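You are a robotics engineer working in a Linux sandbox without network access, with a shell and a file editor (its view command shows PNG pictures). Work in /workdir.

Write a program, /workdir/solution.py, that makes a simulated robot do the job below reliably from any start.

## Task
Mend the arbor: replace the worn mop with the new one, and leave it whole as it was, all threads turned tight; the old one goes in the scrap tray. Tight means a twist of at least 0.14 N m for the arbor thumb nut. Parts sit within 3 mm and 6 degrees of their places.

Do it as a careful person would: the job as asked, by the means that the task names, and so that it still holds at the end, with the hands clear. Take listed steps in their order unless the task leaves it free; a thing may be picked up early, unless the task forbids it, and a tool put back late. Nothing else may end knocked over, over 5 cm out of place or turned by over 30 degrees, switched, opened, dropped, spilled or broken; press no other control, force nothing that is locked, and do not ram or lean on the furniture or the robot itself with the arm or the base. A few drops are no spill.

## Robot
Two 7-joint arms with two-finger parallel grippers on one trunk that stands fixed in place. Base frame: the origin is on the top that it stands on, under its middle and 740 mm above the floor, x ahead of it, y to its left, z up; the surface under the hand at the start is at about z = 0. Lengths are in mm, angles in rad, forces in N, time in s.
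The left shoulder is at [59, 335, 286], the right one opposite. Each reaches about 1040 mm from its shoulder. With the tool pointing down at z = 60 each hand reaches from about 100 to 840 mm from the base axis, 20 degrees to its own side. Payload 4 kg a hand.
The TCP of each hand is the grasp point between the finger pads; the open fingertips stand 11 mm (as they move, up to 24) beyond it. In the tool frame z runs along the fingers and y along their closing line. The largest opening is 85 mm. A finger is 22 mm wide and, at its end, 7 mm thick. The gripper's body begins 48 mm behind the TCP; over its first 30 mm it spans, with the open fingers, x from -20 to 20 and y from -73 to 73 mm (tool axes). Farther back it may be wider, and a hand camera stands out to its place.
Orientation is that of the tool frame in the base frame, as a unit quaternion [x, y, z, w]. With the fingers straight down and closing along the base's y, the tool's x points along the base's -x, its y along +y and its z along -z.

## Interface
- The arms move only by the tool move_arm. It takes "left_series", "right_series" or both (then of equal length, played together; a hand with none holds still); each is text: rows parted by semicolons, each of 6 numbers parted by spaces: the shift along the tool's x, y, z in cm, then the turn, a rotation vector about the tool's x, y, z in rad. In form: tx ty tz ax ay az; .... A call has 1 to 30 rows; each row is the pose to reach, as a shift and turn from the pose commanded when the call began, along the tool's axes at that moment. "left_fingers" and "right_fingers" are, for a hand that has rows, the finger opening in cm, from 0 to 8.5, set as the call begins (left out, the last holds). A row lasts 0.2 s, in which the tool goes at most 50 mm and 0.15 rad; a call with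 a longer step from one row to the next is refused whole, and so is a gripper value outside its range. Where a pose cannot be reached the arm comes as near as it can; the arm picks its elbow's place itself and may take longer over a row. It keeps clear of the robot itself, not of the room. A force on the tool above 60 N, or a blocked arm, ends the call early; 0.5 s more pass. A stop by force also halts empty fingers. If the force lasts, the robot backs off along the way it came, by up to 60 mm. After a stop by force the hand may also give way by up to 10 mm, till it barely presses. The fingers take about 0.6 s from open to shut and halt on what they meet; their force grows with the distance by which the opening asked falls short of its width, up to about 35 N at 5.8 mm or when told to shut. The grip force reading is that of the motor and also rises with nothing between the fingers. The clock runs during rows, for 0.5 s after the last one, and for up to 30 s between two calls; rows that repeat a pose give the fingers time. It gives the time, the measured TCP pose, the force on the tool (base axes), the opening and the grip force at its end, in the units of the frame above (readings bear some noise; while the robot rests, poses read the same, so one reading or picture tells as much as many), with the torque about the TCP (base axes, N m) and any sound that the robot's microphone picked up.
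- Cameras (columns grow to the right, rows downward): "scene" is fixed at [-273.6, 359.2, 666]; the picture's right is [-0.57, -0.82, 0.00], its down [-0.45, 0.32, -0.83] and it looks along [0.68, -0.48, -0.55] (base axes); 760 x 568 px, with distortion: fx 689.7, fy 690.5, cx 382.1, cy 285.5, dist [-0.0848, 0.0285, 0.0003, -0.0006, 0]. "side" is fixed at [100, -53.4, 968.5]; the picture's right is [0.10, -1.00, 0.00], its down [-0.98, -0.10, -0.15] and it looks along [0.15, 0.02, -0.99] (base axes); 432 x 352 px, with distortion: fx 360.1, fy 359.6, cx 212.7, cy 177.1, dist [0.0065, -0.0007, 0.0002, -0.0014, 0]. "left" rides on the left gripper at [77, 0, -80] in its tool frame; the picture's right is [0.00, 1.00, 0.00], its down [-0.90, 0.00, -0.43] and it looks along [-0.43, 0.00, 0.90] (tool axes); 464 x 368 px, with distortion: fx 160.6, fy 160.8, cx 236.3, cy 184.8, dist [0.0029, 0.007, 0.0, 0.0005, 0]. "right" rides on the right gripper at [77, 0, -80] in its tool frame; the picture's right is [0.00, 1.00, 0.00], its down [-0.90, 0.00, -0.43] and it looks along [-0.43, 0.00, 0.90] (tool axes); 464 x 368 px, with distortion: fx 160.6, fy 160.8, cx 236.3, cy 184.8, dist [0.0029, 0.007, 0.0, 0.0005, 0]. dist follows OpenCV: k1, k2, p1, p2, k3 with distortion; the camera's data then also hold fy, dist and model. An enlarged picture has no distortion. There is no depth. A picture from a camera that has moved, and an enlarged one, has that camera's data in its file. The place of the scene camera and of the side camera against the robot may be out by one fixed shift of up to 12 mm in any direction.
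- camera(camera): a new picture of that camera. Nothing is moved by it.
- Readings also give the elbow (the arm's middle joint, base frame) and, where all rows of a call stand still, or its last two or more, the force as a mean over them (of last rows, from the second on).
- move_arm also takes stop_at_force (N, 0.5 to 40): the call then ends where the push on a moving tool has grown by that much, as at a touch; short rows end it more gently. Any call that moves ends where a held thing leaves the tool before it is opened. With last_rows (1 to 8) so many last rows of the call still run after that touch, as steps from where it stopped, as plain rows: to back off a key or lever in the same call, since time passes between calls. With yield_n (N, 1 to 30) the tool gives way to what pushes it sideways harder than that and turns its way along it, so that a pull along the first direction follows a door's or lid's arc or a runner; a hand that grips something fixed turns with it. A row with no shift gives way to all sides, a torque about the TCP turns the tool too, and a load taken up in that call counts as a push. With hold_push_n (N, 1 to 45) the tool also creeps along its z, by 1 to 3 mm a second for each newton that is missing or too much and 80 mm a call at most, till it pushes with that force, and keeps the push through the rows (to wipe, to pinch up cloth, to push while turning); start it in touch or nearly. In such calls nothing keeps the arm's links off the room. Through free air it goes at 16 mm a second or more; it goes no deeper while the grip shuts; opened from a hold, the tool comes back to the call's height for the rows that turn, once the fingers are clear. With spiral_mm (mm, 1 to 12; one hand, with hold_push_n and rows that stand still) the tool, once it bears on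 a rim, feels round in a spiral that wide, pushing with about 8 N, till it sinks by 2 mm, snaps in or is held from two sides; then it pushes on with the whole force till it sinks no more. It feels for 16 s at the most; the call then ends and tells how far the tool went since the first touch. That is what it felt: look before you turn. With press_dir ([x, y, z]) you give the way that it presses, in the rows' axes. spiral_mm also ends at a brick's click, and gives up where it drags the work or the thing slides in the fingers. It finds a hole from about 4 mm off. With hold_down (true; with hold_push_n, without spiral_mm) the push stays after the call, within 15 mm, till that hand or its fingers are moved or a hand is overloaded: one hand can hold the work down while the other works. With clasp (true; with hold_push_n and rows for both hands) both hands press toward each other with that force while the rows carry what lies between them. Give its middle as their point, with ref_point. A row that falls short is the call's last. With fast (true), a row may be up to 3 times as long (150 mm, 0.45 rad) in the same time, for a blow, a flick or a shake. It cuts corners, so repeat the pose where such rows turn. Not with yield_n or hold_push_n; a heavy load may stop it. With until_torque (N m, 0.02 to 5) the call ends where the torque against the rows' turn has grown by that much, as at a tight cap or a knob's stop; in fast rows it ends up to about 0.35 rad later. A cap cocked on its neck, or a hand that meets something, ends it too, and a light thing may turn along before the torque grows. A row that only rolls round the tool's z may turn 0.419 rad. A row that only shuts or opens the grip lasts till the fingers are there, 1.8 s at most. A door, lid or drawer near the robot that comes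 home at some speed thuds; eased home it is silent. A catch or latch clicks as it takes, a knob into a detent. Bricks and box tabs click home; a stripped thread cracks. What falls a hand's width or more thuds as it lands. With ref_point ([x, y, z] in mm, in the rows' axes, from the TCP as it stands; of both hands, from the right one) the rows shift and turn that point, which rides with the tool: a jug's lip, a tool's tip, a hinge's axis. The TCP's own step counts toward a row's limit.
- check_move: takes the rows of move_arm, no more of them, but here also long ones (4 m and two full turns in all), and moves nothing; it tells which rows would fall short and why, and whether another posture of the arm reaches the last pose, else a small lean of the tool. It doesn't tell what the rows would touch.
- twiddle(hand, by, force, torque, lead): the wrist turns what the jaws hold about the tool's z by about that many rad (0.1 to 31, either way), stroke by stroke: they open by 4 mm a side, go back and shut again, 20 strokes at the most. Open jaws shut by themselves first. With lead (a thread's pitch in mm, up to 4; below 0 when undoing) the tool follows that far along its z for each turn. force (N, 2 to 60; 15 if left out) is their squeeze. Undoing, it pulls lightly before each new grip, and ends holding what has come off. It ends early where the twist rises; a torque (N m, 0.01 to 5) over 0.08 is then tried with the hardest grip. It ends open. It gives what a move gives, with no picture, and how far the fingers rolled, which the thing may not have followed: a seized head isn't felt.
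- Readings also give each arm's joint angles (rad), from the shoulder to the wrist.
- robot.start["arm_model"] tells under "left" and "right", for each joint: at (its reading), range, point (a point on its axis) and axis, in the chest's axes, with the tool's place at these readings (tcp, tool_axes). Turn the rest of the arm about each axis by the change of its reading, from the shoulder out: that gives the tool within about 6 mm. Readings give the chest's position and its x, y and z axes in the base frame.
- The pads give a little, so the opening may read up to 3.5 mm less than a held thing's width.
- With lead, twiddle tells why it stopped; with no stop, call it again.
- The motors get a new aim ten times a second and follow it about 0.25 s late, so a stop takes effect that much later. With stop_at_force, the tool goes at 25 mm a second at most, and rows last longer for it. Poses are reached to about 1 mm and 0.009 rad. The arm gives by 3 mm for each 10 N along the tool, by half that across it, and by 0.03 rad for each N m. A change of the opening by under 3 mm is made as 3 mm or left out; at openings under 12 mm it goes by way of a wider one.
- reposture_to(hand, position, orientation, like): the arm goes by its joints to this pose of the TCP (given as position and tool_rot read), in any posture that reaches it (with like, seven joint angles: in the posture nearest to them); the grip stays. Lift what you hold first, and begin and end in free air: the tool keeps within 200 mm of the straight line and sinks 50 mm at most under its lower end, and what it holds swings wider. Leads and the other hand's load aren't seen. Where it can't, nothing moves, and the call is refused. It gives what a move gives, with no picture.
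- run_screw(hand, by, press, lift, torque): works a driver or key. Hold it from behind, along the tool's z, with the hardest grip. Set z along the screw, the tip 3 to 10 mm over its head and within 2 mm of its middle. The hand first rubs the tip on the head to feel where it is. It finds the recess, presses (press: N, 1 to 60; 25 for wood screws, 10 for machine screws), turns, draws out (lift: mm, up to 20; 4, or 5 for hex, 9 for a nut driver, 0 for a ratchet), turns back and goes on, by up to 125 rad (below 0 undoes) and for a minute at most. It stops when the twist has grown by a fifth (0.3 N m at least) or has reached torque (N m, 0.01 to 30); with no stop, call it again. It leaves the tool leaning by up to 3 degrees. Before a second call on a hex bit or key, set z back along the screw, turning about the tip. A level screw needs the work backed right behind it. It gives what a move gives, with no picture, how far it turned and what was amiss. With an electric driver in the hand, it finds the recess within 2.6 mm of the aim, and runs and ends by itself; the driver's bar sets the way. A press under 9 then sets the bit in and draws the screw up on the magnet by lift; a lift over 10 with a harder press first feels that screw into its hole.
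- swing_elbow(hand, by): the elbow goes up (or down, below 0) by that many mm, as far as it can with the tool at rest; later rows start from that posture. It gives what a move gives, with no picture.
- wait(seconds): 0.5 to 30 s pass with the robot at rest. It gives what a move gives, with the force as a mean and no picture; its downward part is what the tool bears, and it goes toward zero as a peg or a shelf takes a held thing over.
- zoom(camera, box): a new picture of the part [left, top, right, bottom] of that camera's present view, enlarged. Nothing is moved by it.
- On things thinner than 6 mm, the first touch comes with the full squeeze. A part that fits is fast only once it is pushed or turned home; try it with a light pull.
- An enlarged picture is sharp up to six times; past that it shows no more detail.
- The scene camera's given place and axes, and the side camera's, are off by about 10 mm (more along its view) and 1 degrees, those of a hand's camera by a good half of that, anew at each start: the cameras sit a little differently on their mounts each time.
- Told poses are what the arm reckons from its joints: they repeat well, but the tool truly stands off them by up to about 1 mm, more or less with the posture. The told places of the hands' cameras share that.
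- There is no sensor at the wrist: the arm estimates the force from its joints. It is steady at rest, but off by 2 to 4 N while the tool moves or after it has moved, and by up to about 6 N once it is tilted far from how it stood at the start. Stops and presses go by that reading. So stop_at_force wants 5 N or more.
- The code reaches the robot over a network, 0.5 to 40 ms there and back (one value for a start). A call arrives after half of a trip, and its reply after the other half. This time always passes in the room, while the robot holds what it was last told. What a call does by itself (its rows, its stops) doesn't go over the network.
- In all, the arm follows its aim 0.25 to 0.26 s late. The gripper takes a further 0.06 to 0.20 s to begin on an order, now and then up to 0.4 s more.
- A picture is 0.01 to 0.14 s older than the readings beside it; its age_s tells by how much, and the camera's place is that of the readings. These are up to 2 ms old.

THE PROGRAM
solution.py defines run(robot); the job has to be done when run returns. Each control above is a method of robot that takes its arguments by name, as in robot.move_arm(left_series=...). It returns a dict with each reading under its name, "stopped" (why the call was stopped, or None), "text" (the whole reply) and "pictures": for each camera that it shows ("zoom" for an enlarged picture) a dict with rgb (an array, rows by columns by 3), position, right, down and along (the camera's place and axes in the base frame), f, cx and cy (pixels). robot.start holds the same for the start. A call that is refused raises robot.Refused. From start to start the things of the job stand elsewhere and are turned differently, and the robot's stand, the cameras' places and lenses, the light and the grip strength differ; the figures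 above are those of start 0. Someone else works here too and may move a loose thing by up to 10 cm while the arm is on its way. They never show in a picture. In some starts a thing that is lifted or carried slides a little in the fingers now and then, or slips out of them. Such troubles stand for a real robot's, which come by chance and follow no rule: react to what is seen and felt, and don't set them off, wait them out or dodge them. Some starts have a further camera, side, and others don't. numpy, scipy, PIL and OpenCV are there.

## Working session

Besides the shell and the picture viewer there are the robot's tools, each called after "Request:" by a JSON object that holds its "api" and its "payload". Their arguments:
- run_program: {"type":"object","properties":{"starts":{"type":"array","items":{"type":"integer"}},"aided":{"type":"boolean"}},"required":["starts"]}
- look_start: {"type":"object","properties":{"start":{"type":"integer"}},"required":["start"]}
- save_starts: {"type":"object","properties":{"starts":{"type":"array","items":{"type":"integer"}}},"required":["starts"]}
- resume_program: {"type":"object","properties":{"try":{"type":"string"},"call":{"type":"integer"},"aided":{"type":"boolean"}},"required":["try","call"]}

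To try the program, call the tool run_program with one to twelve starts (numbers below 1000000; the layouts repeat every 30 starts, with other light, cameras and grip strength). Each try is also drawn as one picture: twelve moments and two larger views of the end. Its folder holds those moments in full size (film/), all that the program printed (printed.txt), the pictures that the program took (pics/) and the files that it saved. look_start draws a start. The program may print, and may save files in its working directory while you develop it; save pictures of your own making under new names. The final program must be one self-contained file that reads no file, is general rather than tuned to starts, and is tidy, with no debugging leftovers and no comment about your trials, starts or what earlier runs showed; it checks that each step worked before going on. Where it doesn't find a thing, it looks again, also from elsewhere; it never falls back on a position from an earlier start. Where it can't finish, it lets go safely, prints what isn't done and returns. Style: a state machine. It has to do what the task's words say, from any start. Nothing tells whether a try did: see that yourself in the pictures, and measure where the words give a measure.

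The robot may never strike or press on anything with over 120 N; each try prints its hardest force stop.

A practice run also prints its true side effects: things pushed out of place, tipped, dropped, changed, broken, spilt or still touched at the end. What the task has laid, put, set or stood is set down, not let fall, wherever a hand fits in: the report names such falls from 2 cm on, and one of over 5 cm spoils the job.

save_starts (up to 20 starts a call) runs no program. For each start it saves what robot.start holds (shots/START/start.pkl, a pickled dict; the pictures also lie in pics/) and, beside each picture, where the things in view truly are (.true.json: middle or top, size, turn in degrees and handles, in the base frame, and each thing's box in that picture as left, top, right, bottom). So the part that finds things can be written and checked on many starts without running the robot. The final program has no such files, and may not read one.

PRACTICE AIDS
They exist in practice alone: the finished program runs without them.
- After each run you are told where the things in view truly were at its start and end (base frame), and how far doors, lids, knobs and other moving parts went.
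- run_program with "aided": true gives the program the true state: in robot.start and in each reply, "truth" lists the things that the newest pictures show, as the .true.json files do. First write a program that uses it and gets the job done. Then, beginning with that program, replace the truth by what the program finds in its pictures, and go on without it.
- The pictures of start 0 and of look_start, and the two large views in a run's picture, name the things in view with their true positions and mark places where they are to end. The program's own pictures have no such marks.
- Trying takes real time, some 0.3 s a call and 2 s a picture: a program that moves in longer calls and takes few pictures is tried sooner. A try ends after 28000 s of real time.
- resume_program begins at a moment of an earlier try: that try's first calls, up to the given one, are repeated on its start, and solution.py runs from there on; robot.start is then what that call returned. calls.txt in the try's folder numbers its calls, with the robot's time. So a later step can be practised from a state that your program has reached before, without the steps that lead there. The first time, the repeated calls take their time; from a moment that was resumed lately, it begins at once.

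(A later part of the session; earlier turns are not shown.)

View /workdir/start0/pics/000_scene.png

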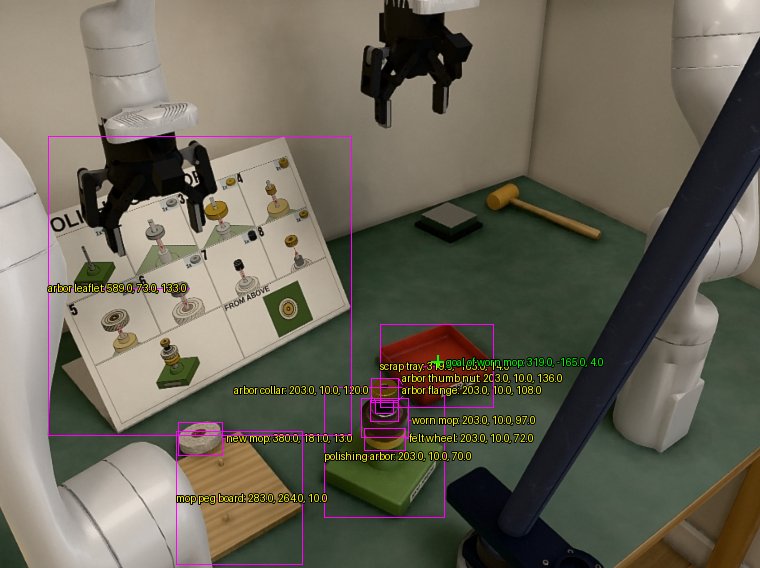

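View /workdir/pics/left_a.png

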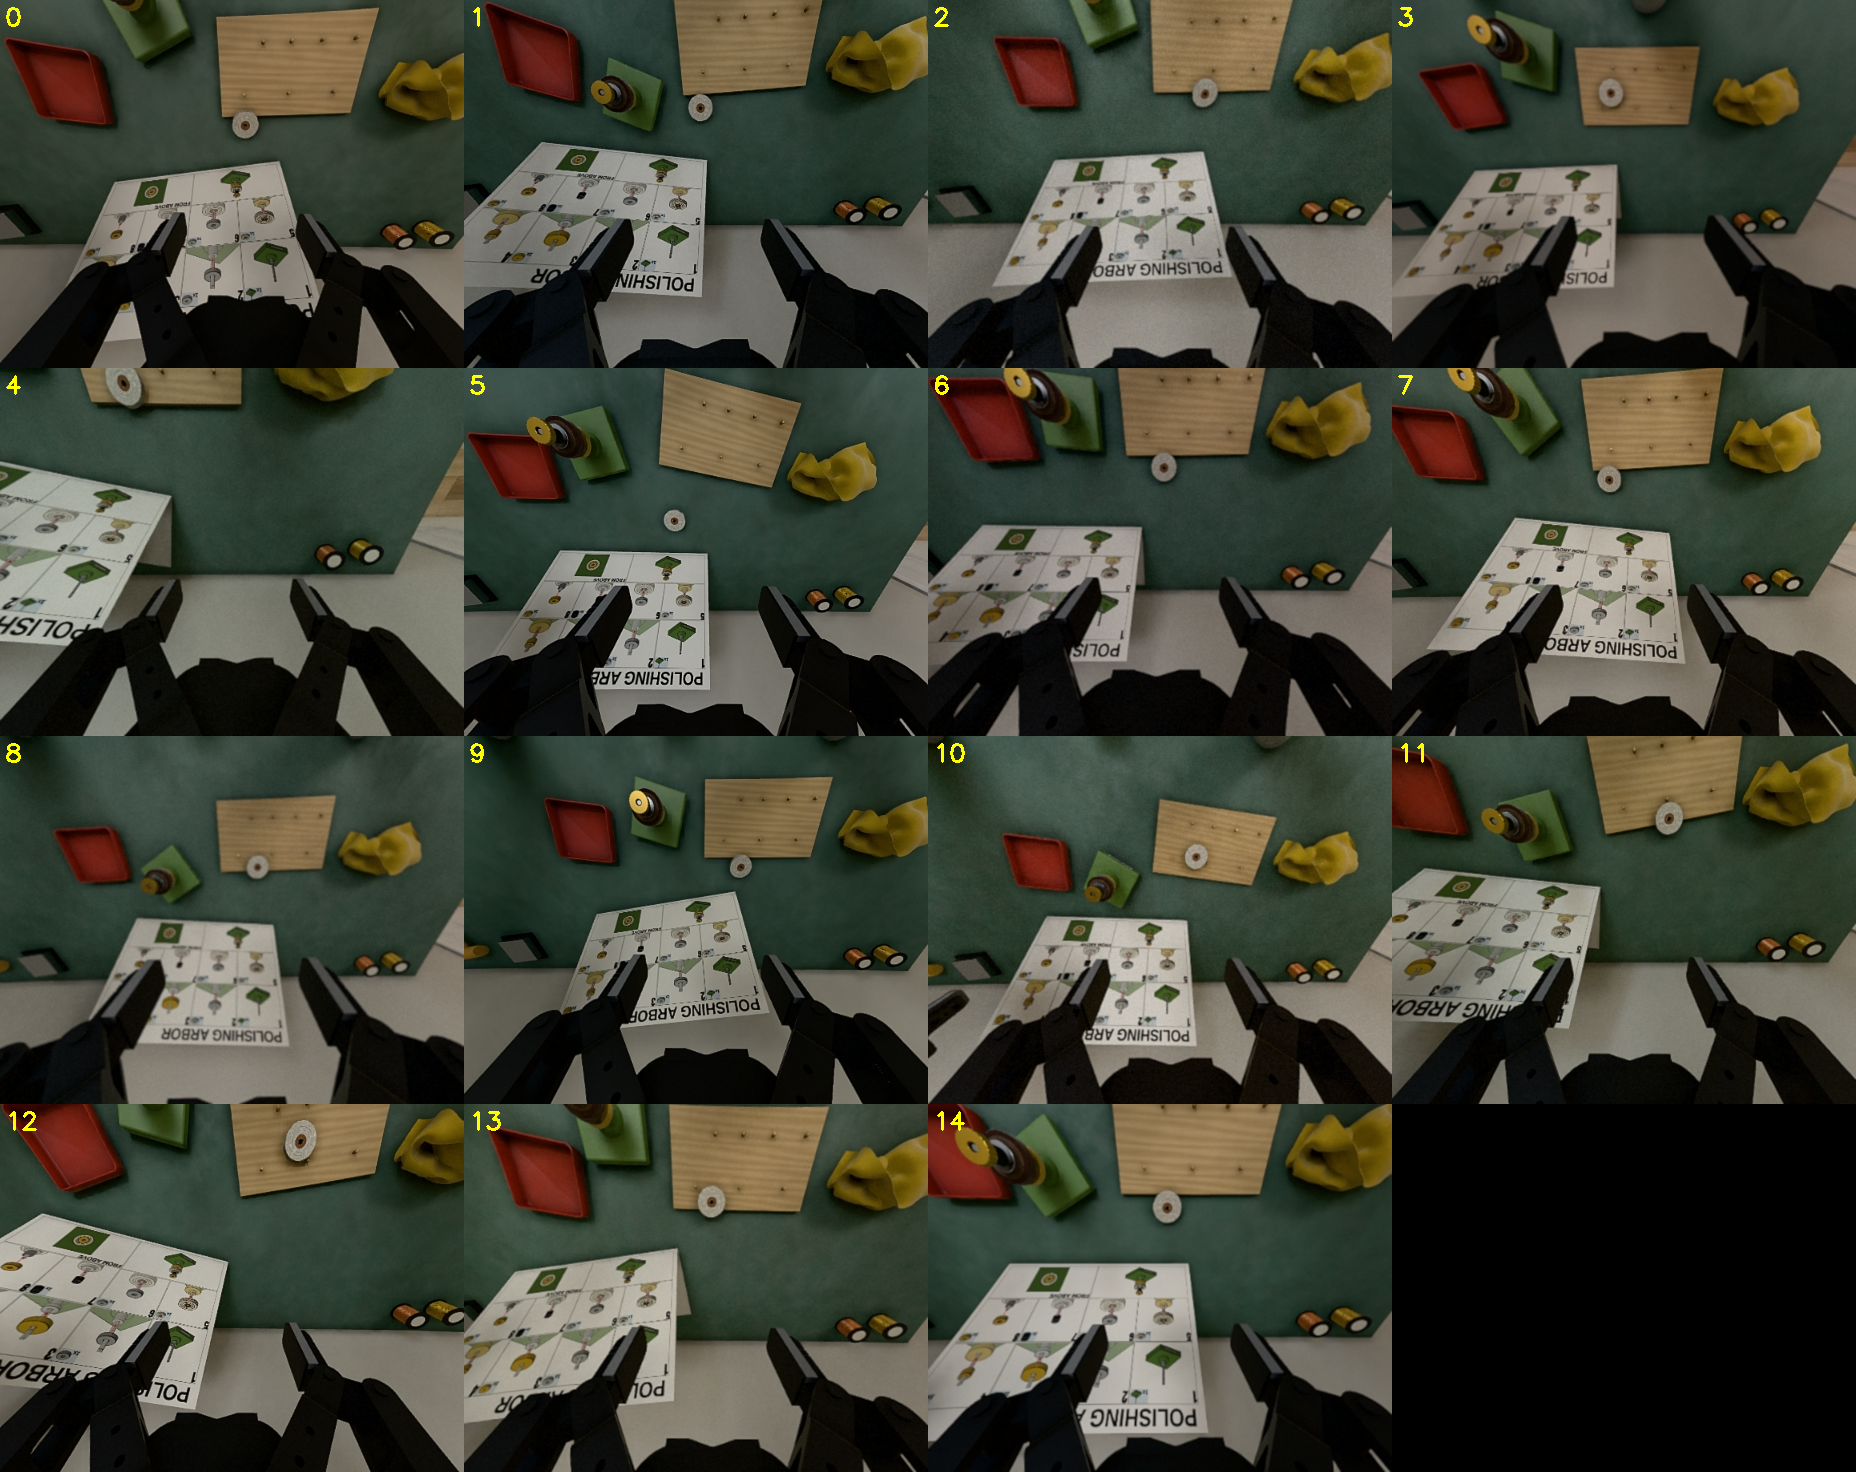

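```bash
cd /workdir; cat summ.py; python3 summ.py | head -80; cat shots/0/pics/*left*.true.json | head -c 3000
```

```text
import json,pickle,glob,numpy as np
for s in range(30):
    th={}
    for f in glob.glob(f'shots/{s}/pics/*.true.json'):
        for t in json.load(open(f))['things']: th[t['name']]=t
    d=pickle.load(open(f'shots/{s}/start.pkl','rb'))
    print('==',s,d['left_position'],d['right_position'],list(d['pictures'])[3:], d['pictures']['scene']['position'])
    st=[]
    for n,t in th.items():
        c=t.get('centre',t.get('top'))
        a=th['polishing arbor']['centre']
        if c and c[:2]==a[:2] and n!='polishing arbor':
            st.append((t['foot_top_z'],n,t['size'][0]));continue
        if n in('scrap',):continue
        print('   ',n,c,t.get('size'),t.get('yaw'),t.get('tilt'), '' if 'size' in t else t)
    print('    ',sorted(st))
== 0 [428.0, 167.8, 293.9] [417.9, -190.5, 364.9] ['side'] [-273.6  359.2  666. ]
    polishing arbor [203.0, 10.0, 70.0] [110.0, 110.0, 140.0] -67.0 0 
    new mop [380.0, 181.0, 13.0] [56.0, 56.0, 14.0] 161.0 14 
    arbor leaflet [589.0, 73.0, 133.0] [420.0, 193.0, 265.0] -82.0 0 
    mop peg board [283.0, 264.0, 10.0] [270.0, 156.0, 19.0] -88.0 0 
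    scrap tray [319.0, -165.0, 14.0] [130.0, 120.0, 28.0] -95.0 0 
     [([66.0, 78.0], 'felt wheel', 50.0), ([90.0, 104.0], 'worn mop', 56.0), ([104.0, 112.0], 'arbor flange', 32.0), ([112.0, 128.0], 'arbor collar', 20.0), ([129.0, 143.0], 'arbor thumb nut', 30.0)]
== 1 [423.1, 180.4, 351.2] [363.1, -100.9, 389.0] ['side'] [144.5 608.1 607.3]
    polishing arbor [329.0, 33.0, 70.0] [110.0, 110.0, 140.0] -110.0 0 
    new mop [348.0, 184.0, 7.0] [56.0, 56.0, 14.0] 29.0 0 
    arbor leaflet [546.0, -17.0, 133.0] [420.0, 193.0, 265.0] -96.0 0 
    scrap tray [264.0, -138.0, 14.0] [130.0, 120.0, 28.0] -103.0 0 
    mop peg board [235.0, 274.0, 10.0] [270.0, 156.0, 19.0] -86.0 0 
     [([66.0, 78.0], 'felt wheel', 50.0), ([90.0, 104.0], 'worn mop', 56.0), ([104.0, 112.0], 'arbor flange', 32.0), ([112.0, 128.0], 'arbor collar', 20.0), ([129.0, 143.0], 'arbor thumb nut', 30.0)]
== 2 [456.4, 56.3, 373.2] [430.6, -331.5, 297.2] ['side'] [-105.2  356.9  755.4]
    polishing arbor [199.0, -67.0, 70.0] [110.0, 110.0, 140.0] -73.0 0 
    new mop [349.0, 147.0, 16.0] [56.0, 56.0, 14.0] 134.0 20 
    scrap tray [316.0, -221.0, 14.0] [130.0, 120.0, 28.0] -89.0 0 
    arbor leaflet [598.0, -41.0, 133.0] [420.0, 193.0, 265.0] -86.0 0 
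    mop peg board [266.0, 163.0, 10.0] [270.0, 156.0, 19.0] -89.0 0 
    stamping block [650.0, -570.0, 15.0] [100.0, 100.0, 29.0] -82.0 0 
     [([66.0, 78.0], 'felt wheel', 50.0), ([90.0, 104.0], 'worn mop', 56.0), ([104.0, 112.0], 'arbor flange', 32.0), ([112.0, 128.0], 'arbor collar', 20.0), ([129.0, 143.0], 'arbor thumb nut', 30.0)]
== 3 [349.5, 299.7, 380.2] [375.2, -28.2, 326.0] ['side'] [-423.4  757.5  844.1]
    polishing arbor [178.0, 76.0, 70.0] [110.0, 110.0, 140.0] -104.0 0 
    new mop [248.0, 250.0, 17.0] [56.0, 56.0, 14.0] 50.0 0 
    arbor leaflet [533.0, 51.0, 133.0] [420.0, 193.0, 265.0] -88.0 0 
    scrap tray [261.0, -92.0, 14.0] [130.0, 120.0, 28.0] -82.0 0 
    mop peg board [240.0, 310.0, 10.0] [270.0, 156.0, 19.0] -90.0 0 
     [([66.0, 78.0], 'felt wheel', 50.0), ([90.0, 104.0], 'worn mop', 56.0), ([104.0, 112.0], 'arbor flange', 32.0), ([112.0, 128.0], 'arbor collar', 20.0), ([129.0, 143.0], 'arbor thumb nut', 30.0)]
== 4 [516.4, 434.9, 303.7] [374.7, -30.9, 323.0] ['side'] [-205.3 -320.2  792. ]
    polishing arbor [220.0, 61.0, 70.0] [110.0, 110.0, 140.0] -91.0 0 
    new mop [298.0, 247.0, 17.0] [56.0, 56.0, 14.0] 78.0 0 
    arbor leaflet [533.0, 63.0, 133.0] [420.0, 193.0, 265.0] -101.0 0 
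    scrap tray [267.0, -143.0, 14.0] [130.0, 120.0, 28.0] -99.0 0 
    copper wire spool [625.0, 675.0, 24.0] [54.0, 54.0, 48.0] 90.0 0 
    duster [268.0, 600.0, 23.0] None None None {'name': 'duster', 'centre': [268.0, 600.0, 23.0], 'corners': [[223.0, 671.0, 7.0], [219.0, 519.0, 1.0], [289.0, 510.0, 27.0], [290.0, 688.0, 28.0]], 'top_z': 78.0, 'own_corners': [[304.0, 623.0, 1.0], [247.0, 682.0, 1.0], [290.0, 688.0, 28.0], [219.0, 519.0, 1.0]], 'lies_open': 0.18, 'box': [274, -9, 396, 34]}
    mop peg board [240.0, 310.0, 10.0] [270.0, 156.0, 19.0] -90.0 0 
    brass wire spool [610.0, 760.0, 24.0] [54.0, 54.0, 48.0] 90.0 0 
     [([66.0, 78.0], 'felt wheel', 50.0), ([90.0, 104.0], 'worn mop', 56.0), ([104.0, 112.0], 'arbor flange', 32.0), ([112.0, 128.0], 'arbor collar', 20.0), ([129.0, 143.0], 'arbor thumb nut', 30.0)]
== 5 [391.2, 241.8, 352.5] [446.0, -111.8, 305.9] ['side'] [-254.1 -464.3 1080.5]
    polishing arbor [264.0, 17.0, 70.0] [110.0, 110.0, 140.0] -78.0 0 
    new mop [423.0, 179.0, 7.0] [56.0, 56.0, 14.0] 38.0 0 
    arbor leaflet [612.0, 56.0, 133.0] [420.0, 193.0, 265.0] -91.0 0 
    scrap tray [310.0, -150.0, 14.0] [130.0, 120.0, 28.0] -90.0 0 
    mop peg board [241.0, 297.0, 10.0] [270.0, 156.0, 19.0] -100.0 0 
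     [([66.0, 78.0], 'felt wheel', 50.0), ([90.0, 104.0], 'worn mop', 56.0), ([104.0, 112.0], 'arbor flange', 32.0), ([112.0, 128.0], 'arbor collar', 20.0), ([129.0, 143.0], 'arbor thumb nut', 30.0)]
== 6 [422.8, 180.6, 345.5] [412.9, -202.5, 355.7] ['side'] [418.2 601.3 662. ]
    polishing arbor [246.0, -4.0, 70.0] [110.0, 110.0, 140.0] -94.0 0 
    new mop [335.0, 183.0, 12.0] [56.0, 56.0, 14.0] 96.0 11 
    arbor leaflet [572.0, -88.0, 133.0] [420.0, 193.0, 265.0] -90.0 0 
    scrap tray [265.0, -163.0, 14.0] [130.0, 120.0, 28.0] -86.0 0 
    mop peg board [232.0, 233.0, 10.0] [270.0, 156.0, 19.0] -89.0 0 
     [([66.0, 78.0], 'felt wheel', 50.0), ([90.0, 104.0], 'worn mop', 56.0), ([104.0, 112.0], 'arbor flange', 32.0), ([112.0, 128.0], 'arbor collar', 20.0), ([129.0, 143.0], 'arbor thumb nut', 30.0)]
== 7 [396.6, 232.7, 360.7] [430.8, -160.2, 354.0] ['side'] [-129.6 -481.3  753. ]
    polishing arbor [208.0, 18.0, 70.0] [110.0, 110.0, 140.0] -58.0 0 
    new mop [330.0, 189.0, 13.0] [56.0, 56.0, 14.0] 138.0 13 
    arbor leaflet [541.0, 129.0, 133.0] [420.0, 193.0, 265.0] -96.0 0 
    scrap tray [270.0, -175.0, 14.0] [130.0, 120.0, 28.0] -92.0 0 
    mop peg board [227.0, 282.0, 10.0] [270.0, 156.0, 19.0] -87.0 0 
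     [([66.0, 78.0], 'felt wheel', 50.0), ([90.0, 104.0], 'worn mop', 56.0), ([104.0, 112.0], 'arbor flange', 32.0), ([112.0, 128.0], 'arbor collar', 20.0), ([129.0, 143.0], 'arbor thumb nut', 30.0)]
== 8 [368.0, 78.1, 390.4] [444.6, -312.1, 339.6] ['side'] [188.5 577.  595.5]
    polishing arbor [367.0, -90.0, 70.0] [110.0, 110.0, 140.0] -58.0 0 
    new mop [347.0, 138.0, 17.0] [56.0, 56.0, 14.0] 13.0 0 
    scrap tray [317.0, -270.0, 14.0] [130.0, 120.0, 28.0] -87.0 0 
    arbor leaflet [605.0, -19.0, 133.0] [420.0, 193.0, 265.0] -94.0 0 
    mop peg board [278.0, 176.0, 10.0] [270.0, 156.0, 19.0] -89.0 0 
     [([66.0, 78.0], 'felt wheel', 50.0), ([90.0, 104.0], 'worn mop', 56.0), ([104.0, 112.0], 'arbor flange', 32.0), ([112.0, 128.0], 'arbor collar', 20.0), ([129.0, 143.0], 'arbor thumb nut', 30.0)]
== 9 [369.4, 72.2, 371.1] [380.2, -260.0, 389.5] ['side'] [-316.3  339.2  569.4]
    polishing arbor [228.0, -32.0, 70.0] [110.0, 110.0, 140.0] -105.0 0 
    new mop [340.0, 169.0, 13.0] [56.0, 56.0, 14.0] -73.0 12 
    arbor leaflet [538.0, -28.0, 133.0] [420.0, 193.0, 265.0] -80.0 0 
    scrap tray [264.0, -214.0, 14.0] [130.0, 120.0, 28.0] -96.0 0 
    mop peg board [240.0, 210.0, 10.0] [270.0, 156.0, 19.0] -90.0 0 
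     [([66.0, 78.0], 'felt wheel', 50.0), ([90.0, 104.0], 'worn mop', 56.0), ([104.0, 112.0], 'arbor flange', 32.0), ([112.0, 128.0], 'arbor collar', 20.0), ([129.0, 143.0], 'arbor thumb nut', 30.0)]
== 10 [356.9, 119.9, 365.8] [430.7, -160.3, 323.2] ['side'] [ 334.3 -620.9  655.1]
    polishing arbor [362.0, -22.0, 70.0] [110.0, 110.0, 140.0] -121.0 0 
    new mop [304.0, 196.0, 17.0] [56.0, 56.0, 14.0] 61.0 0 
    arbor leaflet [572.0, -28.0, 133.0] [420.0, 193.0, 265.0] -92.0 0 
    scrap tray [319.0, -194.0, 14.0] [130.0, 120.0, 28.0] -96.0 0 
    mop peg board [281.0, 232.0, 10.0] [270.0, 156.0, 19.0] -98.0 0 
{"time_s": 0.0, "things": [{"name": "polishing arbor", "centre": [203.0, 10.0, 70.0], "size": [110.0, 110.0, 140.0], "yaw": -67.0, "tilt": 0, "foot_top_z": [0.0, 140.0], "box": [99, -7, 192, 64]}, {"name": "felt wheel", "centre": [203.0, 10.0, 72.0], "size": [50.0, 50.0, 12.0], "yaw": -67.0, "tilt": 0, "foot_top_z": [66.0, 78.0], "box": [116, -6, 145, 11]}, {"name": "new mop", "centre": [380.0, 181.0, 13.0], "size": [56.0, 56.0, 14.0], "yaw": 161.0, "tilt": 14, "foot_top_z": [-2.0, 28.0], "box": [232, 110, 259, 138]}, {"name": "arbor flange", "centre": [203.0, 10.0, 108.0], "size": [32.0, 32.0, 8.0], "yaw": -67.0, "tilt": 0, "foot_top_z": [104.0, 112.0]}, {"name": "arbor collar", "centre": [203.0, 10.0, 120.0], "size": [20.0, 20.0, 16.0], "yaw": -67.0, "tilt": 0, "foot_top_z": [112.0, 128.0]}, {"name": "arbor thumb nut", "centre": [203.0, 10.0, 136.0], "size": [30.0, 30.0, 14.0], "yaw": -67.0, "tilt": 0, "foot_top_z": [129.0, 143.0]}, {"name": "worn mop", "centre": [203.0, 10.0, 97.0], "size": [56.0, 56.0, 14.0], "yaw": -67.0, "tilt": 0, "foot_top_z": [90.0, 104.0], "box": [101, -7, 134, 4]}, {"name": "scrap", "top": [319.0, -165.0, 4.0], "size": [124.0, 114.0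], "yaw": -95.0}, {"name": "arbor leaflet", "centre": [589.0, 73.0, 133.0], "size": [420.0, 193.0, 265.0], "yaw": -82.0, "tilt": 0, "foot_top_z": [0.0, 265.0], "box": [62, 161, 320, 343]}, {"name": "mop peg board", "centre": [283.0, 264.0, 10.0], "size": [270.0, 156.0, 19.0], "yaw": -88.0, "tilt": 0, "foot_top_z": [0.0, 19.0], "box": [216, 8, 379, 117]}, {"name": "scrap tray", "centre": [319.0, -165.0, 14.0], "size": [130.0, 120.0, 28.0], "yaw": -95.0, "tilt": 0, "foot_top_z": [0.0, 28.0], "box": [4, 37, 114, 125]}]}Traceback (most recent call last):
  File "/workdir/summ.py", line 16, in <module>
    print('    ',sorted(st))
    ~~~~~^^^^^^^^^^^^^^^^^^^
BrokenPipeError: [Errno 32] Broken pipe
```

```bash
cd /workdir; ls runs/007_start9 runs/009_start9; cut -c1-230 runs/009_start9/printed.txt | head -70
```

```text
runs/007_start9:
calls.txt
film
film.png
log.pkl
pics
printed.txt
solution.py

runs/009_start9:
calls.txt
film
film.png
pics
printed.txt
solution.py
wait {'seconds': 0.5} t 22.7 [228.6 -31.9 155.1] rot [-0.38  0.25 89.84] F [0.5, -0.6, 1.3] M [0.14, 0.29, 0.05] gap 28.8 39.9 j7 0.483 | None []
[ 76.47  -0.23 -80.36] [-0.43 -0.    0.9 ] [-0.  1.  0.]
 -0.06 yaw 93.0 [228.6 -31.9 155.1] [0.8, 0.7, 1.0] Mz -0.17 nut -102.0 [228.0, -32.0, 136.0] base -105.0 None []
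 -0.06 yaw 96.3 [228.6 -31.9 155.1] [1.1, 0.1, 0.1] Mz -0.32 nut -99.0 [228.0, -32.0, 136.0] base -105.0 None []
 -0.06 yaw 99.6 [228.7 -31.9 155.1] [1.5, -0.6, 0.1] Mz -0.18 nut -95.0 [228.0, -32.0, 136.0] base -105.0 None []
 -0.06 yaw 103.2 [228.7 -31.9 155.1] [2.7, 1.9, -0.2] Mz -0.11 nut -92.0 [228.0, -32.0, 136.0] base -105.0 None []
 -0.06 yaw 106.8 [228.8 -31.9 155.1] [1.7, 3.5, -1.1] Mz 0.09 nut -88.0 [228.0, -32.0, 136.0] base -105.0 None []
 -0.06 yaw 110.2 [228.8 -31.9 155.2] [2.6, 2.9, 0.7] Mz -0.26 nut -85.0 [228.0, -32.0, 136.0] base -105.0 None []
 -0.06 yaw 113.8 [228.9 -31.9 155.2] [3.2, 2.8, 0.2] Mz -0.12 nut -81.0 [228.0, -32.0, 136.0] base -105.0 None []
 -0.06 yaw 117.1 [228.9 -31.9 155.2] [4.4, 3.0, 0.7] Mz -0.02 nut -78.0 [228.0, -32.0, 136.0] base -105.0 None []
 -0.06 yaw 120.8 [229.  -31.9 155.2] [2.7, 2.6, -0.2] Mz -0.23 nut -74.0 [228.0, -32.0, 136.0] base -105.0 None []
 -0.06 yaw 124.2 [229.  -31.9 155.2] [0.3, 1.8, -0.7] Mz 0.03 nut -71.0 [228.0, -32.0, 136.0] base -105.0 None []
 -0.06 yaw 127.8 [229.  -31.9 155.2] [3.8, 3.8, 0.8] Mz 0.0 nut -68.0 [228.0, -32.0, 136.0] base -105.0 None []
 -0.06 yaw 131.1 [229.  -31.8 155.2] [2.6, 2.7, 0.3] Mz -0.04 nut -64.0 [228.0, -32.0, 136.0] base -105.0 None []
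 -0.60 yaw 165.5 [229.1 -31.5 155.3] [1.9, 1.1, 0.8] Mz 0.03 nut -30.0 [228.0, -32.0, 136.0] base -105.0 None []
  0.40 yaw 142.7 [229.  -31.7 155.2] [3.5, 2.1, 1.4] Mz 0.08 nut -53.0 [228.0, -32.0, 136.0] base -105.0 None []
  0.06 yaw 139.1 [229.  -31.8 155.2] [3.7, 2.1, 0.6] Mz 0.1 nut -56.0 [228.0, -32.0, 136.0] base -105.0 None []
  0.06 yaw 135.7 [228.9 -31.8 155.2] [2.4, 2.7, 0.4] Mz -0.07 nut -60.0 [228.0, -32.0, 136.0] base -105.0 None []
  0.06 yaw 132.5 [228.9 -31.9 155.2] [2.0, 3.5, 0.7] Mz 0.08 nut -63.0 [228.0, -32.0, 136.0] base -105.0 None []
  0.06 yaw 128.8 [228.9 -31.9 155.1] [2.6, 3.1, 1.1] Mz -0.03 nut -66.0 [228.0, -32.0, 136.0] base -105.0 None []
  0.06 yaw 125.5 [228.8 -31.9 155.1] [3.1, 3.0, 1.2] Mz -0.05 nut -70.0 [228.0, -32.0, 136.0] base -105.0 None []
  0.06 yaw 121.8 [229.  -32.3 155. ] [1.9, 3.3, 0.9] Mz -0.01 nut -73.0 [228.0, -32.0, 136.0] base -105.0 None []
  0.06 yaw 118.6 [229.  -32.3 155. ] [3.7, 2.3, 0.9] Mz 0.12 nut -77.0 [228.0, -32.0, 136.0] base -105.0 None []
  0.06 yaw 115.1 [228.9 -32.3 155. ] [2.8, 3.7, -1.0] Mz 0.11 nut -80.0 [228.0, -32.0, 136.0] base -105.0 None []
  0.06 yaw 111.8 [228.9 -32.3 155. ] [2.5, 3.9, -0.5] Mz 0.19 nut -83.0 [228.0, -32.0, 136.0] base -105.0 None []
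  0.06 yaw 108.2 [228.9 -32.4 155. ] [2.5, 3.6, 0.8] Mz 0.03 nut -87.0 [228.0, -32.0, 136.0] base -105.0 None []
  0.06 yaw 104.7 [228.9 -32.4 154.9] [3.4, 1.5, -1.1] Mz 0.1 nut -90.0 [228.0, -32.0, 136.0] base -105.0 None []
  0.06 yaw 101.6 [228.9 -32.4 154.9] [1.8, -0.3, -0.9] Mz 0.13 nut -93.0 [228.0, -32.0, 136.0] base -105.0 None []
  0.06 yaw 97.9 [228.8 -32.4 154.9] [1.2, -1.0, 0.4] Mz 0.26 nut -97.0 [228.0, -32.0, 136.0] base -105.0 None []
  0.06 yaw 94.8 [228.8 -32.4 154.9] [-0.5, -0.7, -0.4] Mz 0.27 nut -100.0 [228.0, -32.0, 136.0] base -105.0 None []
  0.06 yaw 91.5 [228.7 -32.3 154.9] [0.2, -0.5, 0.0] Mz 0.28 nut -103.0 [228.0, -32.0, 136.0] base -105.0 None []
  0.06 yaw 88.3 [228.7 -32.3 154.9] [-0.3, 0.2, 1.1] Mz 0.39 nut -105.0 [228.0, -32.0, 136.0] base -105.0 None []
  0.06 yaw 85.1 [228.6 -32.2 154.9] [-0.2, 1.1, -0.5] Mz 0.53 nut -105.0 [228.0, -32.0, 136.0] base -105.0 None []
  0.06 yaw 81.2 [228.6 -32.1 154.8] [2.5, 3.0, -0.4] Mz 0.43 nut -105.0 [228.0, -32.0, 136.0] base -105.0 None []
  0.06 yaw 77.8 [228.3 -32.6 154.8] [0.8, -0.1, -0.7] Mz 0.19 nut -105.0 [228.0, -32.0, 136.0] base -105.0 None []
  0.06 yaw 74.2 [228.3 -32.3 154.8] [1.5, -0.3, -0.3] Mz 0.14 nut -105.0 [228.0, -32.0, 136.0] base -105.0 None []
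  0.06 yaw 70.6 [228.2 -32.4 154.8] [-0.1, 0.6, -1.9] Mz 0.23 nut -105.0 [228.0, -32.0, 136.0] base -105.0 None []
  0.06 yaw 67.2 [228.2 -32.3 154.8] [0.4, 0.8, 0.5] Mz 0.09 nut -105.0 [228.0, -32.0, 136.0] base -105.0 None []
  0.06 yaw 63.3 [228.2 -32.2 154.8] [0.8, 0.2, -0.2] Mz 0.01 nut -105.0 [228.0, -32.0, 136.0] base -105.0 None []
  0.06 yaw 60.4 [228.1 -32.3 154.8] [0.5, 0.1, 0.7] Mz 0.14 nut -105.0 [228.0, -32.0, 136.0] base -105.0 None []
  0.06 yaw 57.5 [228.4 -31.9 154.8] [0.1, 1.9, 0.5] Mz 0.4 nut -105.0 [228.0, -32.0, 136.0] base -105.0 None []
  0.06 yaw 53.7 [228.1 -32.3 154.8] [1.3, 1.5, 0.1] Mz 0.46 nut -105.0 [228.0, -32.0, 136.0] base -105.0 None []
 -0.06 yaw 56.5 [228.2 -32.4 154.8] [0.8, 1.1, -0.7] Mz -0.02 nut -105.0 [228.0, -32.0, 136.0] base -105.0 None []
 -0.06 yaw 59.5 [228.2 -32.4 154.8] [1.8, -1.0, 0.1] Mz -0.3 nut -105.0 [228.0, -32.0, 136.0] base -105.0 None []
 -0.06 yaw 62.9 [228.3 -32.4 154.8] [2.0, 1.1, -0.1] Mz -0.23 nut -102.0 [228.0, -32.0, 136.0] base -105.0 None []
move_arm {} t 91.1 [228.3 -32.4 154.8] rot [-0.12  0.24 63.03] F [2.1, 0.3, -2.9] M [-0.21, 0.29, -0.16] gap 28.8 39.3 j7 0.89 | None []
   TRUTH [(' arbor', [228.0, -32.0, 70.0], -105.0, 0), ('mb nut', [228.0, -32.0, 136.0], -102.0, 0)]
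move_arm {} t 92.5 [228.3 -32.4 154.8] rot [-0.12  0.24 63.09] F [2.1, 0.2, -6.5] M [-0.2, 0.29, -0.14] gap 28.8 39.5 j7 0.89 | None []
   TRUTH [(' arbor', [228.0, -32.0, 70.0], -105.0, 0), ('mb nut', [228.0, -32.0, 136.0], -102.0, 0)]
move_arm {} t 93.8 [228.3 -32.4 154.8] rot [-0.12  0.24 63.09] F [2.1, 0.1, -9.9] M [-0.21, 0.27, -0.11] gap 28.8 40.3 j7 0.888 | None []
   TRUTH [(' arbor', [228.0, -32.0, 70.0], -105.0, 0), ('mb nut', [228.0, -32.0, 136.0], -102.0, 0)]
move_arm {} t 95.1 [228.3 -32.4 154.8] rot [-0.24  0.24 63.18] F [2.1, -0.1, -13.2] M [-0.24, 0.28, -0.07] gap 28.8 39.5 j7 0.887 | None []
   TRUTH [(' arbor', [228.0, -32.0, 70.0], -105.0, 0), ('mb nut', [228.0, -32.0, 136.0], -102.0, 0)]
move_arm {} t 96.4 [228.3 -32.4 154.8] rot [-0.24  0.24 63.18] F [2.2, -0.2, -15.3] M [-0.24, 0.28, -0.05] gap 28.8 39.4 j7 0.888 | None []
   TRUTH [(' arbor', [228.0, -32.0, 70.0], -105.0, 0), ('mb nut', [228.0, -32.0, 136.0], -102.0, 0)]
move_arm {} t 97.7 [228.3 -32.4 155. ] rot [-0.12  0.36 63.34] F [2.6, -0.9, -17.3] M [-0.23, 0.29, -0.03] gap 28.8 40.2 j7 0.887 | None []
   TRUTH [(' arbor', [228.0, -32.0, 70.0], -105.0, 0), ('mb nut', [228.0, -32.0, 136.0], -102.0, 0)]
move_arm {} t 99.0 [228.1 -32.4 156.1] rot [-0.12  0.36 63.34] F [2.8, -0.5, -17.7] M [-0.09, 0.37, 0.03] gap 28.8 39.7 j7 0.887 | None []
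   TRUTH [(' arbor', [228.0, -32.0, 70.0], -105.0, 0), ('mb nut', [228.0, -32.0, 136.0], -102.0, 0)]
move_arm {} t 100.3 [228.3 -32.2 157.3] rot [ 0.    0.24 63.34] F [2.2, -1.1, -20.9] M [-0.09, 0.29, 0.01] gap 28.8 39.5 j7 0.887 | None []
   TRUTH [(' arbor', [228.0, -32.0, 70.0], -105.0, 0), ('mb nut', [228.0, -32.0, 136.0], -102.0, 0)]
move_arm {} t 101.6 [228.4 -32.1 158.3] rot [ 0.    0.24 63.34] F [1.7, -1.9, -20.5] M [-0.14, 0.27, -0.03] gap 28.8 40.3 j7 0.887 | None []
   TRUTH [(' arbor', [228.0, -32.0, 70.0], -105.0, 0), ('mb nut', [228.0, -32.0, 136.0], -102.0, 0)]
```

```bash
cd /workdir; cut -c1-260 runs/006_start9/printed.txt | head -70; echo; tail -40 runs/008_start9/printed.txt | cut -c1-330
```

```text
wait {'seconds': 0.5} t 223.4 [227.9 -31.5 162.5] rot [  1.53  -0.24 -45.54] F [1.2, -0.5, -0.3] M [0.06, 0.25, -0.08] gap 44.4 0.0 j7 -3.068 | None []
[ 76.73   0.78 -80.52] [-0.43 -0.    0.9 ] [-0.  1.  0.]
move_arm {} t 224.2 [228.1 -32.1 161.6] rot [  0.12   0.12 -45.03] F [2.5, -0.3, 0.0] M [-0.08, 0.7, 0.26] gap 44.4 0.0 j7 -3.021 | None []
move_arm {'left_fingers': 4.5} t 224.9 [228.1 -32.3 161.7] rot [  0.12   0.12 -45.13] F [2.4, -0.3, 0.0] M [-0.07, 0.7, 0.26] gap 44.4 0.0 j7 -3.021 | None []
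move_arm {'left_fingers': 0.0} t 237.7 [228.4 -31.5 162.5] rot [  0.35   0.12 -19.81] F [2.7, 2.9, -0.3] M [-0.24, 0.37, 0.11] gap 29.2 40.0 j7 2.051 | None []
move_arm {} t 239.8 [228.5 -31.8 162.6] rot [ 0.23 -0.12 25.07] F [2.3, 3.1, -0.1] M [-0.2, -0.06, 0.05] gap 29.2 39.9 j7 1.372 | None []
   TRUTH [(' arbor', [228.0, -32.0, 70.0], -105.0, 0), ('mb nut', [228.0, -32.0, 143.0], 162.0, 0)]
move_arm {} t 241.9 [228.7 -31.9 162.8] rot [ 0.12  0.   70.21] F [2.4, -1.5, 1.9] M [0.18, 0.15, -0.09] gap 29.2 40.1 j7 0.686 | None []
   TRUTH [(' arbor', [228.0, -32.0, 70.0], -105.0, 0), ('mb nut', [228.0, -32.0, 143.0], -153.0, 0)]
move_arm {} t 244.0 [228.9 -31.9 163. ] rot [  0.27  -0.14 115.16] F [2.8, 2.1, 0.0] M [-0.06, 0.31, -0.09] gap 29.2 39.0 j7 0.01 | None []
   TRUTH [(' arbor', [228.0, -32.0, 70.0], -105.0, 0), ('mb nut', [228.0, -32.0, 143.0], -108.0, 0)]
move_arm {} t 246.1 [228.9 -31.9 162.9] rot [  0.32   0.   159.96] F [2.7, 2.0, -0.2] M [-0.31, 0.3, 0.09] gap 29.2 40.0 j7 -0.681 | None []
   TRUTH [(' arbor', [228.0, -32.0, 70.0], -105.0, 0), ('mb nut', [228.0, -32.0, 143.0], -63.0, 0)]
move_arm {} t 248.2 [228.7 -31.7 162.9] rot [   0.16    0.16 -154.71] F [2.7, 1.9, 0.7] M [0.12, 0.08, 0.16] gap 29.2 39.5 j7 -1.372 | None []
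   TRUTH [(' arbor', [228.0, -32.0, 70.0], -105.0, 0), ('mb nut', [228.0, -32.0, 143.0], -18.0, 0)]
move_arm {} t 250.3 [228.6 -31.6 163. ] rot [   0.13    0.4  -110.11] F [2.6, 3.5, 1.5] M [0.04, 0.57, -0.16] gap 29.2 40.0 j7 -2.053 | None []
   TRUTH [(' arbor', [228.0, -32.0, 70.0], -105.0, 0), ('mb nut', [228.0, -33.0, 143.0], 27.0, 0)]
move_arm {} t 252.4 [228.4 -31.5 163.1] rot [  0.12  -0.12 -64.68] F [0.3, 2.1, -0.4] M [0.01, 0.24, 0.12] gap 29.2 40.0 j7 -2.731 | None []
   TRUTH [(' arbor', [228.0, -32.0, 70.0], -105.0, 0), ('mb nut', [228.0, -33.0, 144.0], 72.0, 0)]
move_arm {} t 253.7 [228.4 -32.2 166.3] rot [  0.    -0.24 -64.93] F [1.3, 0.3, 0.2] M [0.13, 0.28, 0.06] gap 29.2 40.0 j7 -2.733 | None []
   TRUTH [(' arbor', [228.0, -32.0, 70.0], -105.0, 0), ('mb nut', [228.0, -33.0, 147.0], 72.0, 0)]
FREE
move_arm {} t 255.0 [228.7 -31.9 186.4] rot [  0.    -0.24 -64.93] F [0.2, -0.7, -0.5] M [0.09, 0.23, 0.01] gap 29.2 40.3 j7 -2.747 | None []
   TRUTH [(' arbor', [228.0, -32.0, 70.0], -105.0, 0), ('mb nut', [229.0, -33.0, 167.0], 72.0, 0)]
   TRUTH [(' arbor', [228.0, -32.0, 70.0], -105.0, 0), ('mb nut', [229.0, -33.0, 167.0], 72.0, 0)]

   TRUTH [(' arbor', [228.0, -32.0, 70.0], -105.0, 0), ('flange', [330.0, -62.0, 4.0], -133.0, 180)]
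move_arm {} t 403.5 [227.9 -31.1 200.7] rot [ 0.   -0.11  0.  ] F [0.9, 0.8, -0.8] M [-0.11, 0.19, -0.1] gap 48.1 0.0 j7 1.838 | None []
move_arm {'left_fingers': 4.0} t 404.4 [227.9 -31.2 200.4] rot [ 0.   -0.11  0.  ] F [0.5, 1.3, -0.8] M [-0.23, 0.18, -0.14] gap 40.0 0.0 j7 1.838 | None []
move_arm {} t 406.3 [350.3 -41.7 199.4] rot [ 0.   -0.11 -0.11] F [1.3, 1.0, 0.3] M [-0.1, 0.41, -0.1] gap 40.0 0.2 j7 2.054 | None []
move_arm {} t 408.3 [350.8 -41.5  30.4] rot [-0.57  0.34  0.23] F [-2.0, -1.2, 9.7] M [-0.2, 0.3, 0.01] gap 40.5 1.4 j7 1.977 | None []
move_arm {'left_fingers': 0.0} t 409.2 [352.8 -41.5  32.5] rot [-0.57  0.23  0.11] F [1.3, -0.5, 11.5] M [-0.24, 0.37, -0.03] gap 18.9 39.6 j7 1.979 | None []
move_arm {} t 411.2 [351.2 -40.5 192.5] rot [0.46 0.   0.11] F [3.1, -0.4, 0.8] M [-0.08, 0.61, 0.04] gap 18.9 40.0 j7 2.058 | None []
move_arm {} t 413.1 [227.7 -31.4 172.1] rot [0.   0.34 0.11] F [0.5, -0.9, 1.1] M [0.15, 0.19, 0.15] gap 18.9 40.3 j7 1.813 | None []
   TRUTH [(' arbor', [228.0, -32.0, 70.0], -105.0, 0), ('collar', [231.0, -32.0, 150.0], -160.0, 11)]
move_arm {'stop_at_force': 6} t 414.3 [227.8 -31.3 171.8] rot [0.11 0.34 0.11] F [0.5, -0.5, 1.5] M [0.13, 0.07, 0.11] gap 18.9 40.5 j7 1.812 | stopped in row 4 (left hand): the force on the tool changed by as much as was asked; the commanded pose now lies on the row's line, as far along as the tool got ["stopped in row 4 (left 
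   TRUTH [(' arbor', [228.0, -32.0, 70.0], -105.0, 0), ('collar', [231.0, -32.0, 149.0], -160.0, 11)]
move_arm {'left_fingers': 4.0} t 415.4 [227.8 -31.3 171.7] rot [0.11 0.34 0.11] F [0.5, -0.5, 1.2] M [0.1, 0.08, 0.12] gap 39.6 0.1 j7 1.812 | None []
   TRUTH [(' arbor', [228.0, -32.0, 70.0], -105.0, 0), ('collar', [423.0, 3.0, 11.0], 33.0, 164)]
move_arm {} t 416.1 [227.7 -31.3 200.7] rot [-0.34 -0.11 -0.34] F [2.1, -0.1, -0.9] M [0.07, 0.34, 0.02] gap 39.6 0.1 j7 1.836 | None []
move_arm {'left_fingers': 4.5} t 417.0 [227.7 -31.3 200.7] rot [-0.34 -0.23 -0.34] F [2.1, -0.1, -1.0] M [0.08, 0.33, 0.02] gap 44.9 0.0 j7 1.836 | None []
move_arm {} t 419.1 [349.6  39.7 200.4] rot [0.11 0.11 0.11] F [2.3, -0.4, 0.8] M [-0.02, 0.47, 0.04] gap 44.9 0.1 j7 2.187 | None []
move_arm {} t 421.8 [350.3  40.3  26.4] rot [0.   0.11 0.11] F [0.6, 1.3, 0.2] M [-0.29, 0.04, -0.05] gap 44.9 0.1 j7 2.051 | None []
move_arm {'left_fingers': 0.0} t 422.9 [350.6  39.9  26.4] rot [-0.34 -0.23  0.11] F [2.6, 0.3, 0.6] M [-0.02, 0.45, 0.04] gap 29.2 40.1 j7 2.047 | None []
move_arm {} t 425.0 [349.7  38.7 199.5] rot [ 0.23  0.   -0.46] F [1.7, 2.0, 0.2] M [-0.42, 0.49, 0.02] gap 29.2 39.8 j7 2.19 | None []
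move_arm {} t 428.7 [228.3 -31.9 199.1] rot [  0.42  -0.28 119.9 ] F [0.4, 0.0, -0.5] M [0.13, 0.03, 0.0] gap 29.2 39.3 j7 -0.079 | None []
move_arm {} t 433.0 [228.1 -32.6 200.2] rot [  0.13  -0.38 -89.59] F [1.2, -0.8, 1.1] M [-0.07, 0.36, 0.07] gap 29.2 40.2 j7 -2.477 | None []
move_arm {} t 435.1 [228.9 -31.8 172.4] rot [ -0.13   0.25 -90.16] F [1.2, 0.4, 0.2] M [-0.08, 0.37, 0.17] gap 29.2 40.1 j7 -2.431 | None []
move_arm {'stop_at_force': 6} t 438.4 [228.4 -31.9 162.6] rot [  0.     0.13 -89.6 ] F [3.0, 0.3, 1.4] M [0.01, 0.67, 0.11] gap 29.2 39.9 j7 -2.429 | stopped in row 14 (left hand): the force on the tool changed by as much as was asked; the commanded pose now lies on the row's line, as far along as the tool got ["stopped in row 1
   TRUTH []
move_arm {'hold_push_n': 5} t 440.5 [228.2 -31.8 162.4] rot [  -0.15   -0.   -134.72] F [1.8, 3.2, 4.6] M [-0.06, 0.35, 0.13] gap 29.2 39.5 j7 -1.752 | None []
   TRUTH []
move_arm {'hold_push_n': 5} t 442.6 [228.1 -31.6 162.2] rot [  -0.     -0.18 -179.66] F [4.1, 4.3, 5.3] M [0.02, 0.6, -0.04] gap 29.2 39.6 j7 -1.068 | None []
   TRUTH []
move_arm {'hold_push_n': 5} t 444.7 [228.3 -31.4 162.1] rot [  0.     0.15 135.18] F [2.4, 2.0, 3.9] M [0.09, 0.31, -0.02] gap 29.2 40.0 j7 -0.379 | None []
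   TRUTH []
move_arm {'hold_push_n': 5} t 446.8 [228.7 -31.1 161.9] rot [-0.25  0.13 90.16] F [2.3, 3.1, 6.1] M [0.03, 0.21, 0.19] gap 29.2 39.5 j7 0.298 | None []
   TRUTH []
move_arm {'hold_push_n': 5} t 448.9 [229.  -31.2 161.8] rot [-0.24 -0.12 45.18] F [2.9, 2.1, 3.1] M [-0.01, 0.22, 0.08] gap 29.2 39.6 j7 0.97 | None []
   TRUTH []
move_arm {'hold_push_n': 5} t 451.0 [229.1 -31.4 161.6] rot [-0.23 -0.46  0.46] F [4.9, 1.4, 4.0] M [0.19, 0.45, -0.09] gap 29.2 40.0 j7 1.618 | None []
   TRUTH []
move_arm {} t 452.3 [229.1 -31.4 161.6] rot [-0.23 -0.46  0.46] F [5.7, -0.9, -5.2] M [0.1, 0.4, -0.08] gap 29.2 39.7 j7 1.618 | None []
   TRUTH []
move_arm {} t 453.0 [229.1 -31.4 161.6] rot [-0.23 -0.46  0.57] F [5.3, 0.3, -0.4] M [0.14, 0.41, -0.08] gap 29.2 39.8 j7 1.616 | None []
   TRUTH []
```

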